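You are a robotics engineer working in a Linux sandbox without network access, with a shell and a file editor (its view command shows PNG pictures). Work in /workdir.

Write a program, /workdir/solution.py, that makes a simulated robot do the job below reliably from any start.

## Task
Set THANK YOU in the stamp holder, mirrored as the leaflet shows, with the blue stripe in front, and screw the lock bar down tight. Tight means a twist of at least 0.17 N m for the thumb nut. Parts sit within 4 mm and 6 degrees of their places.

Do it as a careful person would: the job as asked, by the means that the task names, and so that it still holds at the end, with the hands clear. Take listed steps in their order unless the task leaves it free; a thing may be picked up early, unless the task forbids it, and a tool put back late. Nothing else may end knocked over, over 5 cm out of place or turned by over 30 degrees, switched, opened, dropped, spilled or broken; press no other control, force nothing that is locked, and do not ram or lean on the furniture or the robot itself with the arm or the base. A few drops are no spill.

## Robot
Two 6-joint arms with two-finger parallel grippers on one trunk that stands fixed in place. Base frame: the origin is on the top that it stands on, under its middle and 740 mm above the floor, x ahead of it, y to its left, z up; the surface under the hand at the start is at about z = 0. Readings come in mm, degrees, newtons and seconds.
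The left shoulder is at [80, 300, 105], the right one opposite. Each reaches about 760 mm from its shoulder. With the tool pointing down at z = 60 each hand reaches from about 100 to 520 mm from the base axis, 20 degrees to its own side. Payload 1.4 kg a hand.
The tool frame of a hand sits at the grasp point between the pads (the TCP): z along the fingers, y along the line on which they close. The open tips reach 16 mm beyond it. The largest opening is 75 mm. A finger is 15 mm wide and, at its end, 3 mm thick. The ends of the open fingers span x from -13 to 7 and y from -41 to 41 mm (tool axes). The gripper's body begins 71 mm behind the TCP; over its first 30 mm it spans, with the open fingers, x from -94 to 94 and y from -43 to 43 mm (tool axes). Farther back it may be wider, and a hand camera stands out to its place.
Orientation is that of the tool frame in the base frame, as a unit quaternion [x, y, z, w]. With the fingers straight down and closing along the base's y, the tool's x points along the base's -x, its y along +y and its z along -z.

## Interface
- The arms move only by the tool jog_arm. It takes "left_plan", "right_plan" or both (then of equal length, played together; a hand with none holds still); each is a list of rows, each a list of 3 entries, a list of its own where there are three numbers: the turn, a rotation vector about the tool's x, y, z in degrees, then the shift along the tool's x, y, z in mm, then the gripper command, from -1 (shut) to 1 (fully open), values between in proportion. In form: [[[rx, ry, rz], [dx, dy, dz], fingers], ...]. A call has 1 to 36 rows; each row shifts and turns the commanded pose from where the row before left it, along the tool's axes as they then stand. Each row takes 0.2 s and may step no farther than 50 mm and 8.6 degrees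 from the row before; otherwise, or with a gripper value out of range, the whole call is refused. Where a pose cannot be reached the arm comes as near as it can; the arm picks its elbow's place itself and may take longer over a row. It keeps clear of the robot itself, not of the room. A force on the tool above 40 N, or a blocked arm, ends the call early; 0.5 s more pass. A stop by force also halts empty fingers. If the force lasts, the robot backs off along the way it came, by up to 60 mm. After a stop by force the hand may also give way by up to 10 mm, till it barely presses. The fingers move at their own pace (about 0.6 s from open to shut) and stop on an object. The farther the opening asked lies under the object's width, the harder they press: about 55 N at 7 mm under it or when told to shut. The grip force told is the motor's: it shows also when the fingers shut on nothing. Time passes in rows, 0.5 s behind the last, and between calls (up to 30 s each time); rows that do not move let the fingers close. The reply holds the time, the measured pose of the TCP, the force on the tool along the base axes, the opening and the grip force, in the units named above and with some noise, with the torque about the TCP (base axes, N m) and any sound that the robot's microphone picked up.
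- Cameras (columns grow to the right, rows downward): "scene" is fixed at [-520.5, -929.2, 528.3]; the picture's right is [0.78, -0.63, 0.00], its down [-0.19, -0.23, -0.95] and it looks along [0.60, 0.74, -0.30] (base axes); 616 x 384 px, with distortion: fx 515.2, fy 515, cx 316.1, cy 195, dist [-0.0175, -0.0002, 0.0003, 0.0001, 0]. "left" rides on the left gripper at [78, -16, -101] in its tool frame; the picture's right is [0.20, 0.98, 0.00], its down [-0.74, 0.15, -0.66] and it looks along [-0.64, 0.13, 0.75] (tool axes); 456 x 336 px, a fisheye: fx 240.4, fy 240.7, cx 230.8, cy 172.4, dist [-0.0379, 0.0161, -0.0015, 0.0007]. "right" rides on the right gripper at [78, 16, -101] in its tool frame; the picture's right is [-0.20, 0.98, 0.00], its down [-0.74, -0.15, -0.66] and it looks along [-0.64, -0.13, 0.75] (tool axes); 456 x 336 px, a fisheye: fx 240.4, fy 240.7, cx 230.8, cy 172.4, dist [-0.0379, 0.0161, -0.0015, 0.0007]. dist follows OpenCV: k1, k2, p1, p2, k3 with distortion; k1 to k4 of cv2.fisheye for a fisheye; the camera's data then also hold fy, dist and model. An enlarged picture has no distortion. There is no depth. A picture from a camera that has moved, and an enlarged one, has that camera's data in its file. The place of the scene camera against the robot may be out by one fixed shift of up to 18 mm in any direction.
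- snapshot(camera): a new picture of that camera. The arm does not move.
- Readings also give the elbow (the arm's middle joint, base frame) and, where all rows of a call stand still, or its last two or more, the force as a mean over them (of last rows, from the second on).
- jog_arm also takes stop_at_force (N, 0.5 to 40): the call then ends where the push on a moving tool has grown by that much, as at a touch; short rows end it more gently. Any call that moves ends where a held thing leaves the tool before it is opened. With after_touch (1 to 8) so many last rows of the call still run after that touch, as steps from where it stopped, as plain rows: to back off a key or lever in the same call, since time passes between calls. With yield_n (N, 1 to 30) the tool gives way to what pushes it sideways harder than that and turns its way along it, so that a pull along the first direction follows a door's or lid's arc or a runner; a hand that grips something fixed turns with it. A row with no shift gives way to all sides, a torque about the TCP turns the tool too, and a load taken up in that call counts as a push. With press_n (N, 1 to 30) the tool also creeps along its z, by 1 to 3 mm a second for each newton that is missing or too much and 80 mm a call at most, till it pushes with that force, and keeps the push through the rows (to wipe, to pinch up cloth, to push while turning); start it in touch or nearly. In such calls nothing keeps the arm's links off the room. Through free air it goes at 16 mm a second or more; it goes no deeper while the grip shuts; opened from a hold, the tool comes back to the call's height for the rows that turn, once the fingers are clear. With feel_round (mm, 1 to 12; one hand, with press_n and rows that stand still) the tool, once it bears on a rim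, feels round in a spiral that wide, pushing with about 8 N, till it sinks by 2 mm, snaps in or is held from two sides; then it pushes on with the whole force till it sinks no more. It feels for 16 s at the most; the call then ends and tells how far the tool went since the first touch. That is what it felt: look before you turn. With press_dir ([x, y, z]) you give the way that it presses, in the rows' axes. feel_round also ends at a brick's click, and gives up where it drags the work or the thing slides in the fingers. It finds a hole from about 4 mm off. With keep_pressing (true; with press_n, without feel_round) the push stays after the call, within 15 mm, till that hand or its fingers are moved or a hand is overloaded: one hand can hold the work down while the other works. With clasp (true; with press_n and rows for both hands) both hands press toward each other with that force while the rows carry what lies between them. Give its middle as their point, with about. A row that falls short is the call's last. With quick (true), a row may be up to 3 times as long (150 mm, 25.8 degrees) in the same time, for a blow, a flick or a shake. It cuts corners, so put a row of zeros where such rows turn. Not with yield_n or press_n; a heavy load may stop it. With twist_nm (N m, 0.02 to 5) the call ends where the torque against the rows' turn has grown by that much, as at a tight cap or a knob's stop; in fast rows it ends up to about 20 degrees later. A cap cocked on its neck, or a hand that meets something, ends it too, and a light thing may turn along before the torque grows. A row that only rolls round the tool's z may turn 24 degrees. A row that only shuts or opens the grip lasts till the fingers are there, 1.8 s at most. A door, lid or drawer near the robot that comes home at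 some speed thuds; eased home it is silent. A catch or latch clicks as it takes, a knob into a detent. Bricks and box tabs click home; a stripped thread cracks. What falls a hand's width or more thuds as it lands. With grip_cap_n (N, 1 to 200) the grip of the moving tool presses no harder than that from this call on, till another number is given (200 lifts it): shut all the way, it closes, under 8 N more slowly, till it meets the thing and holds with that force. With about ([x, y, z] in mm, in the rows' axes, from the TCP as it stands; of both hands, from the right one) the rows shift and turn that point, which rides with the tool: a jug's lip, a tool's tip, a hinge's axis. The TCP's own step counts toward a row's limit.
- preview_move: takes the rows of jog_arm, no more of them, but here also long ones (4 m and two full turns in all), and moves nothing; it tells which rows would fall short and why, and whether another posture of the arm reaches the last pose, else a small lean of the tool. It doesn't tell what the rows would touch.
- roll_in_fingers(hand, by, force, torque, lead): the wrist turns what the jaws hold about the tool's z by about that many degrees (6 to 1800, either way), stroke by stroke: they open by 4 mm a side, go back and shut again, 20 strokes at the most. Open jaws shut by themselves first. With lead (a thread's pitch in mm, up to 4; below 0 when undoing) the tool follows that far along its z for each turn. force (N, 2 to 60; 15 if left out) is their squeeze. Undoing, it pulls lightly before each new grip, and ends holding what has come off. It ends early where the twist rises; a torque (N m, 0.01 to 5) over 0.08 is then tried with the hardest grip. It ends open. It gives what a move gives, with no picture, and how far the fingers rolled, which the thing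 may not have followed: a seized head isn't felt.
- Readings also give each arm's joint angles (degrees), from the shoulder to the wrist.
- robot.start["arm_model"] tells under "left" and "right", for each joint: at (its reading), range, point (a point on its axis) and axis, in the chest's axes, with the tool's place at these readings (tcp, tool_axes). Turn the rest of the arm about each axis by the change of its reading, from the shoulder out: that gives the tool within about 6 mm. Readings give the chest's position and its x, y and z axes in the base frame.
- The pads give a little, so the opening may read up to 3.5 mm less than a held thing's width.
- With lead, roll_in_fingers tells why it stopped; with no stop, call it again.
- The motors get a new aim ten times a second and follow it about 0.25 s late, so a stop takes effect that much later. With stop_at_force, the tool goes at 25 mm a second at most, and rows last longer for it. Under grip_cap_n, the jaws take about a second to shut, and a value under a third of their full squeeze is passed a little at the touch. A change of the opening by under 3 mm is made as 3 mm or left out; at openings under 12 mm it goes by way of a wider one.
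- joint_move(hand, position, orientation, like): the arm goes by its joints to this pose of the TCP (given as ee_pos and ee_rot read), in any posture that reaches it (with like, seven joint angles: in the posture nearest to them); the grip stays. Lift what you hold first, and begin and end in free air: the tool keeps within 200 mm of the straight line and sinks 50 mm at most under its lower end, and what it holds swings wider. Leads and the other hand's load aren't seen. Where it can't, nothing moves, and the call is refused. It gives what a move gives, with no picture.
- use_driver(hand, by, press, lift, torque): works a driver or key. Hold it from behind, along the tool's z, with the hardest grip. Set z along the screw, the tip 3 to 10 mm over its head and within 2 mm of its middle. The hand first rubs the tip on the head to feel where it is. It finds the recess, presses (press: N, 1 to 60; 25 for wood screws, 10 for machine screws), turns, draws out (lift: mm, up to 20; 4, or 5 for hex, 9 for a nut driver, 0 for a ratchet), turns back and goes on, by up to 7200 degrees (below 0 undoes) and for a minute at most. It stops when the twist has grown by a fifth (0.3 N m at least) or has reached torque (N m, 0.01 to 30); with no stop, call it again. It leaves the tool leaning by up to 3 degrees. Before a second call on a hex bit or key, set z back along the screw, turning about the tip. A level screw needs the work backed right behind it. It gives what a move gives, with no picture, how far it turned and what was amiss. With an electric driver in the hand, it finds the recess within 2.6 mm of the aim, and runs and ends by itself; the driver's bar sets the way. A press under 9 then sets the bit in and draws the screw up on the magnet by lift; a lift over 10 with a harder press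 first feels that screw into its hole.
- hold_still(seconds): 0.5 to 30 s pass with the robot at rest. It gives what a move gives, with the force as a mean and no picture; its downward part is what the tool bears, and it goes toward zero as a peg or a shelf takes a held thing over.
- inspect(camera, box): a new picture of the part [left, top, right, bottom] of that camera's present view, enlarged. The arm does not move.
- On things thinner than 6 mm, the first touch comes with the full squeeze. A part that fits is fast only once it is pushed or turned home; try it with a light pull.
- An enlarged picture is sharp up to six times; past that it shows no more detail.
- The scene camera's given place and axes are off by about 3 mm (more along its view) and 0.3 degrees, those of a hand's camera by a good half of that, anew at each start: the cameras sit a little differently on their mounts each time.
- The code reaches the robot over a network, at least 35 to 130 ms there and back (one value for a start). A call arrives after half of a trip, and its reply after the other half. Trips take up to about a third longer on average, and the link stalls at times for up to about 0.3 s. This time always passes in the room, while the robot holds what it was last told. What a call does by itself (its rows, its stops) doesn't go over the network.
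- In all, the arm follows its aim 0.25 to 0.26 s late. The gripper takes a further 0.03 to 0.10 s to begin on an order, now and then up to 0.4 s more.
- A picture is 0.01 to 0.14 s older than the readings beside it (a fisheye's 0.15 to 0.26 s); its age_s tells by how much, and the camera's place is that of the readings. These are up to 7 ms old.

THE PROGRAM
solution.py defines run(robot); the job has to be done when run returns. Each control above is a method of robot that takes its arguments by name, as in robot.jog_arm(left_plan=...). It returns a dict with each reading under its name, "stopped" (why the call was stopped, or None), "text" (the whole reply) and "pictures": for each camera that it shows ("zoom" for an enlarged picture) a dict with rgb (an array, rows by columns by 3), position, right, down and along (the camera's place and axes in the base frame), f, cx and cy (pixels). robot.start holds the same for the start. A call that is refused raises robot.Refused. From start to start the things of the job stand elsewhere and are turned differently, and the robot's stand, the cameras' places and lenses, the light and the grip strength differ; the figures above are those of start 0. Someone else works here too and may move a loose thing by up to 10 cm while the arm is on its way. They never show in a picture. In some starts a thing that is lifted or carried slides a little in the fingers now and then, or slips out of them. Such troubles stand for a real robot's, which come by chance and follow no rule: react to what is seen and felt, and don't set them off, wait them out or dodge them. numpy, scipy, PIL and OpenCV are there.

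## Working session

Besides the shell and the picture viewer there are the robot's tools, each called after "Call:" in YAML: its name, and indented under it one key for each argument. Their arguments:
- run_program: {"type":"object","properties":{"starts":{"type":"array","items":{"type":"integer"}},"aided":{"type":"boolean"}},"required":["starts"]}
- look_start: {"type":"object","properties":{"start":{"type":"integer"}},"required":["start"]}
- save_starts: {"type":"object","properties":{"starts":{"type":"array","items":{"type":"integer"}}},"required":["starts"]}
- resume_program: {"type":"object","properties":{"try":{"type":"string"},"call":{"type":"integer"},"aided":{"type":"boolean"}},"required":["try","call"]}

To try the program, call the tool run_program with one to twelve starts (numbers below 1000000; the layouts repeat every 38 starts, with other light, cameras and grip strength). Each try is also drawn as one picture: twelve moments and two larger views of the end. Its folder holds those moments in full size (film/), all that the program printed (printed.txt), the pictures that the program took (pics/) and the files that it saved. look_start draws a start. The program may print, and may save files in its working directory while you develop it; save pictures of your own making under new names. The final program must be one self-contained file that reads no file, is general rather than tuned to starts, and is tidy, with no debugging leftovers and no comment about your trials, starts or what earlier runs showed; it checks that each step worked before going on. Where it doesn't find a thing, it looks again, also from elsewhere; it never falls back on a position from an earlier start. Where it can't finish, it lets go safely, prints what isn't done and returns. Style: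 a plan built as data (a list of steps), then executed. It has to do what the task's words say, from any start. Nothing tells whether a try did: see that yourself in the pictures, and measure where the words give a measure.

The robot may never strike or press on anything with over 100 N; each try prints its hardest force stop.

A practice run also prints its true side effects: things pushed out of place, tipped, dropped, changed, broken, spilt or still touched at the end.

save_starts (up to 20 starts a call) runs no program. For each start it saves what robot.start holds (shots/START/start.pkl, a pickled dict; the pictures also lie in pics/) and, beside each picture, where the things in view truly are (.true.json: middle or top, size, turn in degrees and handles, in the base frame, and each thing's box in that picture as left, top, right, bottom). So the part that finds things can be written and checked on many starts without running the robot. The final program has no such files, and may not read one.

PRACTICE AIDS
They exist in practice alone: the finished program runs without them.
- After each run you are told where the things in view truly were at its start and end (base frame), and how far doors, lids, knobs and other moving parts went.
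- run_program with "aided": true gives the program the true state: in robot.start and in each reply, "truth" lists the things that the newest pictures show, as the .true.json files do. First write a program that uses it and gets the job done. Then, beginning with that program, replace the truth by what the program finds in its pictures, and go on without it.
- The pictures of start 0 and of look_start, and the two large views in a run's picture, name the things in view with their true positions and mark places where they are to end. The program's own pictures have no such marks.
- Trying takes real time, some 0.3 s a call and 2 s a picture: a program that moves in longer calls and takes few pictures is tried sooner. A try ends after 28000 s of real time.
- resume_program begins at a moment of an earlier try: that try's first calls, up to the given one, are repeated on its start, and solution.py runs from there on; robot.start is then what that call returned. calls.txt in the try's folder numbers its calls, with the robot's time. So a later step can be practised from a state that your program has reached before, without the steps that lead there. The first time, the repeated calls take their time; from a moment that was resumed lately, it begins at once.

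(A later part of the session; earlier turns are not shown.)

```bash
cd /workdir && ls && ls dev dev/parts && wc -l dev/parts/*.py dev/*.py
```

```text
dev
pics
runs
shots
solution.py
start0
tab.py
dev:
__pycache__
ba0.py
blocks.pkl
build.py
cal1.pkl
cal1.py
cal2.py
cal3.pkl
cal3.py
cal4.py
close.pkl
ex.py
exp.py
kin.py
logw.py
offl.py
parts
pics.py
plot.py
prog.py
sheet.py
t1.py
t2.py
vis.py

dev/parts:
10_geometry.py
20_view.py
30_shapes.py
40_find.py
50_calibration.py
60_arm.py
   151 dev/parts/10_geometry.py
   234 dev/parts/20_view.py
   144 dev/parts/30_shapes.py
    13 dev/parts/40_find.py
    81 dev/parts/50_calibration.py
   221 dev/parts/60_arm.py
    22 dev/ba0.py
     4 dev/build.py
    24 dev/cal1.py
    24 dev/cal2.py
    25 dev/cal3.py
    53 dev/cal4.py
    45 dev/ex.py
   121 dev/exp.py
    34 dev/kin.py
    13 dev/logw.py
    52 dev/offl.py
    13 dev/pics.py
    16 dev/plot.py
   854 dev/prog.py
    14 dev/sheet.py
    17 dev/t1.py
    17 dev/t2.py
   112 dev/vis.py
  2304 total
```

```bash
cd /workdir && ls runs | tail -20; grep " turn\|  z \|static\|miss" runs/026_start9/out.txt | tail -70
```

```text
015_start31
015_start9
016_start21
017_start21
018_start21
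019_start9
020_start21
020_start4
021_start21
022_start9
023_start9
024_start2
024_start21
024_start9
025_start2
025_start21
025_start9
026_start2
026_start21
026_start9
 turn -1  lead [-0.62 -1.16  1.03 -1.04 -0.08  1.46] [0.05, -0.04, 0.08] [0.6, 0.5, 0.2] 54.6 1164.4
  z 37.0 [([256.0, -51.0, 42.0], -15.0, 0), ([123.0, -119.0, 7.0], -177.0, 0)] [([261.0, 19.0, 21.0], -97.0, 0)]
  miss [-0.05 -0.01 -0.13] [-0.43 -1.59 -0.11]
 turn -1  lead [-0.48 -1.09  0.92 -0.38  0.17  1.32] [0.14, -0.09, 0.03] [0.0, 1.0, 0.0] 15.3 1189.7
  z 37.0 [([256.0, -51.0, 42.0], 170.0, 0), ([123.0, -119.0, 7.0], -177.0, 0)] [([261.0, 19.0, 21.0], -97.0, 0)]
  miss [-0.63  0.09 -0.76] [-0.61 -1.22 -0.82]
 turn -1  lead [-0.5  -1.21  1.03 -0.6   0.09  1.23] [0.11, -0.05, 0.02] [2.1, 1.1, -0.6] 15.9 1215.5
  z 36.4 [([256.0, -51.0, 41.0], -6.0, 0), ([123.0, -119.0, 7.0], -177.0, 0)] [([261.0, 19.0, 21.0], -97.0, 0)]
  miss [-0.69 -0.61  0.52] [-0.63 -1.23  0.55]
 turn -1  lead [-0.67 -1.08  0.92 -0.47  0.84  1.24] [0.06, -0.05, 0.06] [0.1, 0.9, 0.5] 15.8 1241.0
  z 35.8 [([256.0, -51.0, 41.0], -180.0, 0), ([123.0, -119.0, 7.0], -177.0, 0)] [([261.0, 19.0, 21.0], -97.0, 0)]
  miss [-0.34  0.   -0.66] [-0.25 -1.05 -0.78]
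 turn -1  lead [-0.53 -1.    0.66 -0.3   0.07  1.29] [0.11, -0.04, 0.07] [0.5, 1.3, 0.5] 15.2 1266.4
  z 35.6 [([256.0, -51.0, 40.0], 8.0, 0), ([123.0, -119.0, 7.0], -177.0, 0)] [([261.0, 19.0, 21.0], -97.0, 0)]
  miss [-0.62  0.37 -0.68] [-0.46 -0.97 -0.48]
 turn -1  lead [-0.49 -1.29  1.04 -0.63  0.05  1.48] [0.12, -0.08, 0.03] [0.4, 0.5, 0.7] 14.5 1292.5
  z 35.8 [([256.0, -51.0, 40.0], -168.0, 0), ([123.0, -119.0, 7.0], -177.0, 0)] [([261.0, 19.0, 21.0], -97.0, 0)]
  miss [-1.18 -1.68 -0.16] [-1.25 -1.08 -0.06]
 turn -0  lead [-0.49 -1.07  0.73 -0.32  0.56  1.15] [0.13, -0.07, 0.05] [0.7, 0.5, 0.0] 15.6 1318.9
  z 34.8 [([256.0, -51.0, 39.0], 16.0, 0), ([123.0, -119.0, 7.0], -177.0, 0)] [([261.0, 19.0, 21.0], -97.0, 0)]
  miss [-0.66 -2.02 -0.44] [-0.37 -0.89 -0.41]
 turn -1  lead [-0.51 -1.27  1.05 -0.67  1.08  1.48] [0.04, 0.04, 0.08] [0.8, 2.2, 0.2] 15.8 1344.5
  z 34.8 [([256.0, -51.0, 39.0], -160.0, 0), ([123.0, -119.0, 7.0], -177.0, 0)] [([261.0, 19.0, 21.0], -97.0, 0)]
  miss [-0.5  -0.99  0.28] [-0.65 -1.07  0.15]
 turn -1  lead [-0.45 -1.13  0.85 -0.42  0.03  1.46] [0.06, -0.06, 0.07] [1.1, 0.9, 0.4] 15.9 1370.0
  z 34.1 [([256.0, -51.0, 38.0], 25.0, 0), ([123.0, -119.0, 7.0], -177.0, 0)] [([261.0, 19.0, 21.0], -97.0, 0)]
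  miss [-0.18 -1.39 -0.14] [-0.22 -1.09 -0.2 ]
 turn -1  lead [-0.41 -1.2   0.88 -0.44  0.54  1.47] [0.09, -0.04, 0.04] [1.4, 0.2, 0.3] 15.4 1395.4
  z 33.7 [([256.0, -51.0, 38.0], -149.0, 0), ([123.0, -119.0, 7.0], -177.0, 0)] [([261.0, 19.0, 21.0], -97.0, 0)]
  miss [-0.76 -0.7  -0.79] [-0.89 -1.21 -0.76]
 turn -1  lead [-0.62 -1.12  0.87 -0.42  0.94  1.22] [0.16, -0.01, 0.02] [1.3, 1.0, -0.1] 15.6 1420.9
  z 32.9 [([256.0, -51.0, 37.0], 38.0, 0), ([123.0, -119.0, 7.0], -177.0, 0)] [([261.0, 19.0, 21.0], -97.0, 0)]
  miss [-1.   -0.63 -1.07] [-1.35 -0.83 -1.13]
 turn -1  lead [-0.55 -1.2   0.85 -0.43  0.89  1.42] [0.14, -0.08, 0.04] [0.8, 1.1, -0.5] 16.0 1446.9
  z 32.9 [([256.0, -51.0, 37.0], -138.0, 0), ([123.0, -119.0, 7.0], -177.0, 0)] [([261.0, 19.0, 21.0], -97.0, 0)]
  miss [ 1.02 -1.27 -0.04] [ 1.04 -1.42 -0.05]
 turn -1  lead [-0.45 -1.23  0.99 -0.39  0.52  1.64] [0.07, 0.03, 0.09] [1.3, 1.6, -0.4] 16.7 1472.8
  z 32.1 [([256.0, -51.0, 36.0], 62.0, 0), ([123.0, -119.0, 7.0], -177.0, 0)] [([261.0, 19.0, 21.0], -97.0, 0)]
  miss [ 1.13 -0.24  0.2 ] [ 0.9  -1.2   0.59]
 turn -1  lead [-0.42 -1.21  1.21 -0.66  0.3   1.96] [0.04, -0.04, 0.14] [1.3, 1.4, 0.0] 17.2 1502.3
  z 32.4 [([256.0, -51.0, 36.0], 57.0, 0), ([123.0, -119.0, 7.0], -177.0, 0)] [([261.0, 19.0, 21.0], -97.0, 0)]
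  miss [-0.06 -1.89 -1.65] [-0.34 -1.16 -1.49]
 turn -1  lead [-0.57 -1.2   1.09 -0.57 -0.36  1.75] [0.07, -0.06, 0.13] [1.7, 0.8, 0.7] 16.7 1530.5
  z 32.4 [([256.0, -51.0, 36.0], 56.0, 0), ([123.0, -119.0, 7.0], -177.0, 0)] [([261.0, 19.0, 21.0], -97.0, 0)]
  miss [-0.69  0.25  0.32] [-0.64 -1.05  0.05]
 turn -1  lead [-0.34 -0.97  0.77 -0.28 -0.27  1.98] [0.08, -0.07, 0.13] [-0.9, 0.2, 0.6] 16.8 1558.4
  z 32.5 [([256.0, -51.0, 36.0], 56.0, 0), ([123.0, -119.0, 7.0], -177.0, 0)] [([261.0, 19.0, 21.0], -97.0, 0)]
  miss [ 1.47 -0.88 -0.51] [ 1.3  -0.9  -0.66]
 turn -2  lead [-0.51 -1.08  0.97 -0.41  0.42  2.04] [-0.01, 0.04, 0.18] [1.1, 1.2, 1.4] 16.2 1586.3
 static [ 0.26  0.11  0.   -0.08  0.01  0.79] [0.04, 0.0, 0.04] [1.0, -0.7, 0.2]
 static [ 0.22 -0.14  0.18 -0.21  0.01  0.76] [0.02, 0.04, 0.05] [-0.8, -1.1, -1.2]
 static [ 0.26 -0.15  0.23 -0.23 -0.02  0.78] [0.09, 0.02, 0.02] [0.9, -0.2, 0.7]
 static [ 0.26 -0.07  0.14 -0.14  0.01  0.76] [0.04, -0.01, 0.03] [0.7, 0.4, -0.9]
 turn -1  lead [-0.09 -1.05  1.01 -1.06  0.06  1.09] [0.0, 0.06, 0.11] [1.6, 1.2, 1.2] 15.7 1602.5
 turn -1  lead [ 0.03 -0.92  0.89 -0.84  0.04  1.56] [0.03, -0.04, 0.15] [1.4, 0.3, 1.3] 15.7 1605.6
 turn -2  lead [ 0.17 -1.04  1.08 -1.09  0.02  2.43] [0.04, -0.04, 0.21] [1.2, -0.2, 2.5] 18.3 1609.0
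```

```bash
cd /workdir && cat dev/parts/10_geometry.py dev/parts/20_view.py
```

```text
"""Set THANK YOU in the stamp holder and screw the lock bar down.

Lengths are in mm and angles in degrees; a pose is a 4 x 4 matrix.
"""
import itertools
from dataclasses import dataclass

import cv2
import numpy as np
from scipy import ndimage
from scipy.linalg import block_diag
from scipy.spatial.transform import Rotation


class Trouble(Exception):
    """A step did not work."""


# ---------------------------------------------------------------- geometry

def rot_x(angle):
    c, s = np.cos(np.radians(angle)), np.sin(np.radians(angle))
    return np.array([[1, 0, 0], [0, c, -s], [0, s, c]])


def rot_y(angle):
    c, s = np.cos(np.radians(angle)), np.sin(np.radians(angle))
    return np.array([[c, 0, s], [0, 1, 0], [-s, 0, c]])


def rot_z(angle):
    c, s = np.cos(np.radians(angle)), np.sin(np.radians(angle))
    return np.array([[c, -s, 0], [s, c, 0], [0, 0, 1]])


def pose(rotation=None, position=(0, 0, 0)):
    result = np.eye(4)
    if rotation is not None:
        result[:3, :3] = rotation
    result[:3, 3] = position
    return result


def shift(x=0.0, y=0.0, z=0.0):
    return pose(None, (x, y, z))


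def flat(x, y, yaw, z=0.0):
    return pose(rot_z(yaw), (x, y, z))


def inv(a):
    return pose(a[:3, :3].T, -a[:3, :3].T @ a[:3, 3])


def apply(a, points):
    return np.asarray(points, float) @ a[:3, :3].T + a[:3, 3]


def from_vector(v):
    """Pose from a rotation vector followed by a shift."""
    return pose(cv2.Rodrigues(np.radians(np.array(v[:3], float)))[0], v[3:6])


def to_vector(a):
    return np.r_[np.degrees(Rotation.from_matrix(a[:3, :3]).as_rotvec()), a[:3, 3]]


def blend(a, b, share):
    turn = to_vector(inv(a) @ b)[:3] * share
    return pose(a[:3, :3] @ from_vector(np.r_[turn, 0, 0, 0])[:3, :3], a[:3, 3] + share * (b[:3, 3] - a[:3, 3]))


def yaw_of(a):
    return np.degrees(np.arctan2(a[1, 0] - a[0, 1], a[0, 0] + a[1, 1]))


def tilt_of(a):
    return np.degrees(np.arccos(np.clip(a[2, 2], -1, 1)))


def wrap(angle, period=360.0):
    return (angle + period / 2) % period - period / 2


def norm(v, axis=None):
    return np.linalg.norm(v, axis=axis)


def apart(a, b):
    """Distance of two poses along the table."""
    return norm(a[:2, 3] - b[:2, 3])


def corners(low, high):
    return np.array(list(itertools.product(*zip(low, high))), float)


def jacobian(function, x, step=1e-3):
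    value = function(x)
    return value, np.array([(function(x + step * unit) - value) / step for unit in np.eye(len(x))]).T


# -------------------------------------------------------------- kinematics

SIDES = {"left": 1, "right": -1}
UPPER_ARM, FOREARM, FOREARM_BEND, WRIST = 264.0, 252.24, 13.76, 74.0
TOOL = np.array([44.0, 0.0, 166.4])
SHOULDER = np.array([20.0, 0.0, 105.0])
JOINT_LOW = np.array([-148, -88, 2, -88, 2, -118.0])
JOINT_HIGH = np.array([173, 118, 175, 88, 178, 118.0])


def arm_foot(side):
    return np.array([60.0, 300.0 * side, 0.0])


def forward(side, q):
    swing, pitch = rot_z(-side * q[0]), rot_y(q[1] + q[2] + q[3])
    wrist = (SHOULDER + UPPER_ARM * rot_y(q[1])[:, 2] + FOREARM * rot_y(q[1] + q[2] - FOREARM_BEND)[:, 2]
             + WRIST * pitch[:, 2])
    rotation = swing @ pitch @ rot_x(-side * (q[4] - 90)) @ rot_z(-side * q[5])
    return pose(rotation, arm_foot(side) + swing @ wrist + rotation @ TOOL)


def inverse(side, tool):
    """Joint angles for a tool pose, or None beyond the arm's length."""
    wrist = tool[:3, 3] - tool[:3, :3] @ TOOL - arm_foot(side)
    swing = np.degrees(np.arctan2(wrist[1], wrist[0]))
    m = rot_z(-swing) @ tool[:3, :3]
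    sideways = -np.degrees(np.arcsin(np.clip(m[1, 2], -1, 1)))
    pitch = np.degrees(np.arctan2(m[0, 2], m[2, 2])) % 360
    roll = np.degrees(np.arctan2(m[1, 0], m[1, 1]))
    x, _, z = rot_z(-swing) @ wrist - SHOULDER - WRIST * rot_y(pitch)[:, 2]
    cosine = (x * x + z * z - UPPER_ARM ** 2 - FOREARM ** 2) / (2 * UPPER_ARM * FOREARM)
    if abs(cosine) > 1:
        return None
    bend = np.arccos(cosine)
    shoulder = np.degrees(np.arctan2(x, z) - np.arctan2(FOREARM * np.sin(bend), UPPER_ARM + FOREARM * cosine))
    elbow = np.degrees(bend) + FOREARM_BEND
    return np.array([-side * swing, shoulder, elbow, pitch - shoulder - elbow, 90 - side * sideways, -side * roll])


def joint_room(q):
    """How far the joint nearest to its end is from it."""
    return -99.0 if q is None else min((q - JOINT_LOW).min(), (JOINT_HIGH - q).min())


def tool_down(x, y, z, yaw, lean=0.0):
    """Fingers down, the camera looking along yaw; lean tips the fingers that way."""
    return pose(rot_z(yaw) @ rot_y(180 - lean), (x, y, z))
# ---------------------------------------------------------------- pictures

# A finger along the tool's z: where, its edges in x, and its thickness.
FINGER = [(16, -7, 6, 3), (-10, -19, 8, 8), (-30, -29, 10, 15), (-50, -45, 13, 24), (-72, -94, 18, 34)]
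PALM = corners((-94, -75, -100), (20, 75, -68))


def camera_pose(picture):
    axes = np.array([picture["right"], picture["down"], picture["along"]]).T
    return pose(Rotation.from_matrix(axes).as_matrix(), picture["position"])


def project(picture, points):
    """Pixels of points given in the camera's axes."""
    centre = picture["cx"], picture["cy"]
    if picture.get("model") != "fisheye":
        return points[..., :2] / np.maximum(points[..., 2:], 1e-3) * picture["f"] + centre
    radius = np.maximum(norm(points[..., :2], -1), 1e-9)
    angle = np.arctan2(radius, points[..., 2])
    angle = angle * (1 + sum(k * angle ** (2 * i + 2) for i, k in enumerate(picture["dist"])))
    return points[..., :2] * (angle / radius)[..., None] * (picture["f"], picture["fy"]) + centre


def sample(image, pixels, smooth=cv2.INTER_LINEAR):
    grid = pixels.reshape(-1, pixels.shape[-2], 2).astype(np.float32)
    values = cv2.remap(image, grid, None, smooth, borderMode=cv2.BORDER_REPLICATE)
    return values.reshape(pixels.shape[:-1] + image.shape[2:])


class View:
    """A picture of a hand's camera; camera() gives the best known pose that it was taken from."""

    def __init__(self, picture, camera, tool, width):
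        self.picture, self.camera, self.tool, self.width = picture, camera, tool, width
        self.f = picture["f"]
        self.size = np.array(picture["rgb"].shape[1::-1])
        self.rgb = cv2.GaussianBlur(picture["rgb"].astype(np.float32), (0, 0), 0.7) + 8
        self.grain = 2.5 * np.median(abs(np.log(self.rgb[2:, :, 1] / self.rgb[:-2, :, 1])))
        self.hand = self.hand_mask(2.5, 2.5)

    def pixels(self, points):
        return project(self.picture, points)

    def fill(self, mask, points):
        """Mark the outline of a convex body given in the camera's axes."""
        outline = np.clip(self.pixels(points), -5000, 5000).round().astype(np.int32)
        cv2.fillConvexPoly(mask, cv2.convexHull(outline), 1)

    def blank(self):
        return np.zeros(self.size[::-1], np.uint8)

    def hand_mask(self, margin, inward):
        mask = self.blank()
        for side, sections in itertools.product((-1, 1), zip(FINGER, FINGER[1:])):
            self.fill(mask, apply(self.tool, [[x, side * (self.width / 2 + y), z + margin]
                                              for z, back, front, thick in sections
                                              for x in (back - margin, front + margin)
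                                              for y in (-inward, thick + margin)]))
        self.fill(mask, apply(self.tool, PALM))
        return mask

    def shows(self, pixels):
        index = np.clip(pixels.round().astype(int), 0, self.size - 1)
        return (pixels > 2).all(-1) & (pixels < self.size - 3).all(-1) & (self.hand[index[..., 1], index[..., 0]] == 0)


class Plan:
    """A square of a level plane as one view shows it, redrawn from straight above."""

    def __init__(self, view, centre, half, z, step):
        self.view, self.z, self.step, self.origin = view, z, step, np.array(centre[:2]) - half
        ticks = np.arange(0, 2 * half, step)
        x, y = np.meshgrid(self.origin[0] + ticks, self.origin[1] + ticks)
        self.points = np.dstack([x, y, np.full_like(x, z)])
        pixels = view.pixels(apply(inv(view.camera()), self.points))
        self.seen = view.shows(pixels)
        self.log = np.log(sample(view.rgb, pixels))
        self.red, self.green, self.blue = np.moveaxis(self.log, -1, 0)
        self.warmth = self.red - self.blue

    def level(self, image, share=50):
        return np.percentile(image[self.seen], share) if self.seen.any() else 0.0

    def disc(self, radius):
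        return cv2.getStructuringElement(cv2.MORPH_ELLIPSE, (2 * round(radius / self.step) + 1,) * 2)

    def blobs(self, mask, least, most):
        """The points of each connected part of a mask whose area lies between these bounds."""
        count, labels, stats, _ = cv2.connectedComponentsWithStats((mask & self.seen).astype(np.uint8))
        return [self.points[labels == k][:, :2] for k in range(1, count)
                if least < stats[k, cv2.CC_STAT_AREA] * self.step ** 2 < most]


def strip_of(points):
    """Pose, length and width of the narrowest rectangle round level points."""
    (x, y), (a, b), angle = cv2.minAreaRect(points.astype(np.float32))
    return flat(x, y, angle if a > b else angle + 90), max(a, b), min(a, b)


# ------------------------------------------------- fitting shapes to edges

# How the logarithms of red, green and blue change across an edge, going outward; the last entry
# is 1 where the change may have either sign.
PLATE, BLUE, RIM = (2.3, .3, -1.7, 0), (.5, .1, -.5, 0), (.33, .34, .33, 0)
WOOD, BRASS, INK, FOLD = (-1, 0, 1, 0), (-.5, 0, .5, 0), (0, .5, 0, 0), (.33, .34, .33, 1)


def edge_points(points, along, outward, look):
    """One row for each point of an edge: place, direction, outward direction and look."""
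    return np.hstack([points] + [np.broadcast_to(part, (len(points), np.shape(part)[-1])) for part in (along, outward, look)])


def straight_edge(a, b, outward, look, step, trim=1.2):
    a, b = np.array(a, float), np.array(b, float)
    length = norm(b - a)
    along = (b - a) / length
    return edge_points(a + np.linspace(trim, length - trim, max(3, int(length / step)))[:, None] * along, along, outward, look)


def box_edges(low, high, eye, outline, fold, steps, chamfer=0.0):
    """The edges of a box that can be seen from eye; its top edges may have a chamfer."""
    ends, edges = np.array([low, high], float), []
    for axis, first, second in itertools.product(range(3), (0, 1), (0, 1)):
        i, j = (axis + 1) % 3, (axis + 2) % 3
        a, faces = ends[0].copy(), np.eye(3)[[i, j]] * [[2 * first - 1], [2 * second - 1]]
        a[[i, j]] = ends[first, i], ends[second, j]
        run, step = (ends[1] - ends[0]) * np.eye(3)[axis], steps[axis]
        facing = faces @ (eye - a) / norm(eye - a)
        lines = a - faces * (chamfer if faces[:, 2].max() > 0 else 0)
        if facing.min() <= 0 < facing.max():
            a = lines[abs(facing).argmax()]
            edges.append(straight_edge(a, a + run, faces.sum(0), outline, step))
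        elif facing.min() > 0.15 and fold:
            edges += [straight_edge(b, b + run, faces.sum(0), fold, 2 * step) for b in lines]
    return edges


def round_edge(centre, radius, outward, look, count):
    angles = np.linspace(0, 2 * np.pi, count, endpoint=False)
    radial = np.c_[np.cos(angles), np.sin(angles), np.zeros(count)]
    return edge_points(centre + radius * radial, np.cross((0, 0, 1), radial), outward * radial, look)


def hidden(points, eye, boxes):
    """Which points have one of the boxes (pose, low corner, high corner) between them and the eye."""
    result = np.zeros(len(points), bool)
    for place, low, high in boxes:
        start = apply(inv(place), points)
        ray = apply(inv(place), eye) - start + 1e-9
        a, b = (low - start) / ray, (high - start) / ray
        result |= np.maximum(np.minimum(a, b).max(1), 0) < np.minimum(np.maximum(a, b).min(1), 1)
    return result


def search_edges(view, place, edges, reach):
    """Look across each edge point.

    Gives how far off, in pixels, the likeliest edges lie and how clear they are, how a turn and
    shift of the shape would move the point across, and whether it is in view.
    """
    local = apply(place, edges[:, :3])
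    pixels = view.pixels(local)
    along, outward = (view.pixels(local + .1 * edges[:, k:k + 3] @ place[:3, :3].T) - pixels for k in (3, 6))
    along /= norm(along, 1)[:, None] + 1e-9
    normal = along[:, ::-1] * (1, -1)
    normal *= np.sign((outward * normal).sum(1) + 1e-12)[:, None]
    offsets = np.arange(-2 * reach - 3, 2 * reach + 4) / 2
    grid = pixels[:, None] + offsets[:, None] * normal[:, None]
    profile = sum(sample(view.rgb, grid + k * along[:, None], cv2.INTER_CUBIC) for k in (-2, 0, 2)) / 3
    level = ndimage.uniform_filter1d(profile, 25, axis=1, mode="nearest")[:, 2:-2]
    response = np.einsum("nkc,nc->nk", (profile[:, 4:] - profile[:, :-4]) / level, edges[:, 9:12])
    response = np.where(edges[:, 12:] > 0, abs(response), response)
    free = view.shows(grid[:, 2:-2])
    in_view = free[:, free.shape[1] // 2] & (local[:, 2] > 10)
    before, middle, after = response[:, :-2], response[:, 1:-1], response[:, 2:]
    peaks = np.where((middle >= before) & (middle > after) & free[:, :-2] & free[:, 2:], middle, 0)
    offsets = offsets[3:-3] + np.clip((before - after) / np.minimum(before - 2 * middle + after, -1e-9) / 4, -.5, .5)
    best = np.arange(len(edges))[:, None], np.argsort(-peaks)[:, :4]
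    strength = np.maximum(peaks[best] - view.grain, 0) * in_view[:, None]
    depth = np.maximum(local[:, 2:], 10)
    slope = np.c_[normal, -(normal * local[:, :2]).sum(1, keepdims=True) / depth] * view.f / depth @ place[:3, :3]
    return offsets[best], strength / (strength + .06), np.c_[np.radians(np.cross(edges[:, :3], slope)), slope], in_view


@dataclass
class Sight:
    """A shape as one view shows it."""
    pose: np.ndarray        # in the camera's axes
    cov: np.ndarray         # of a turn and a shift in the shape's own axes
    score: float            # how well its edges in view were found, from 0 to 1
    shown: float            # share of its edges that are in view
    surprise: float = 0.0


def fit_once(view, shape, start, guess, reach, prior, covers, random):
    place = start
    scale = view.f / max(guess[2, 3], 50)
    slack = max(.8, shape.rough * scale)
    for pixels, count in zip(np.geomspace(max(reach * scale, 3 * slack), 3 * slack, 4), (64, 32, 12, 1)):
        edges = shape.edges(inv(place)[:3, 3])
        total = len(edges)
        edges = edges[~hidden(apply(place, edges[:, :3]), np.zeros(3), covers)]
        if len(edges) < 10:
            return Sight(guess, np.eye(6), 0.0, 0.0)
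        offsets, clarity, slope, in_view = search_edges(view, place, edges, round(pixels))
        squares = (slope[:, :, None] * slope[:, None]).reshape(-1, 36)
        drift = to_vector(inv(guess) @ place)
        tries = random.multivariate_normal(np.zeros(6), np.linalg.inv(
            (in_view @ squares).reshape(6, 6) * 24 / (in_view.sum() + 1) / pixels ** 2 + prior), count)
        tries[0] = 0
        for width in np.geomspace(max(pixels / 5, slack), max(pixels / 15, slack), 6):
            miss = offsets - (tries @ slope.T)[..., None]
            match = clarity * np.exp(-.5 * (miss / width) ** 2)
            miss, match = np.take_along_axis(miss, match.argmax(2)[..., None], 2)[..., 0], match.max(2)
            info = (match @ squares).reshape(-1, 6, 6) / width ** 2
            pull = (match * miss) @ slope / width ** 2 - (drift + tries) @ prior
            tries += np.linalg.solve(info + prior, pull[..., None])[..., 0]
        best = (match.sum(1) - ((drift + tries) ** 2 @ prior).sum(1)).argmax()
        place = place @ from_vector(tries[best])
    ray = np.r_[0, 0, 0, inv(place)[:3, 3] * shape.depth_error]
    cov = (np.linalg.inv(info[best] / 2 + np.eye(6) * 1e-6) + np.outer(ray, ray)
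           + np.diag(np.r_[shape.turn_error, .14, .14, .14] ** 2))
    return Sight(place, cov, match[best].sum() / max(in_view.sum(), 10), in_view.sum() / total)


def fit_shape(view, shape, guess, reach, spread, covers=(), starts=1):
    """Fit a shape, guessed in the camera's axes and up to reach mm off; covers are boxes that may hide it."""
    random = np.random.default_rng(0)
    prior = np.diag(1 / np.array(spread, float) ** 2)
    best = fit_once(view, shape, guess, guess, reach, prior, covers, random)
    for k in range(1, starts):
        start = (guess if k % 2 else best.pose) @ from_vector(random.normal(size=6) * spread / 2)
        best = max(best, fit_once(view, shape, start, guess, reach, prior, covers, random), key=lambda s: s.score * s.shown)
    return best
```

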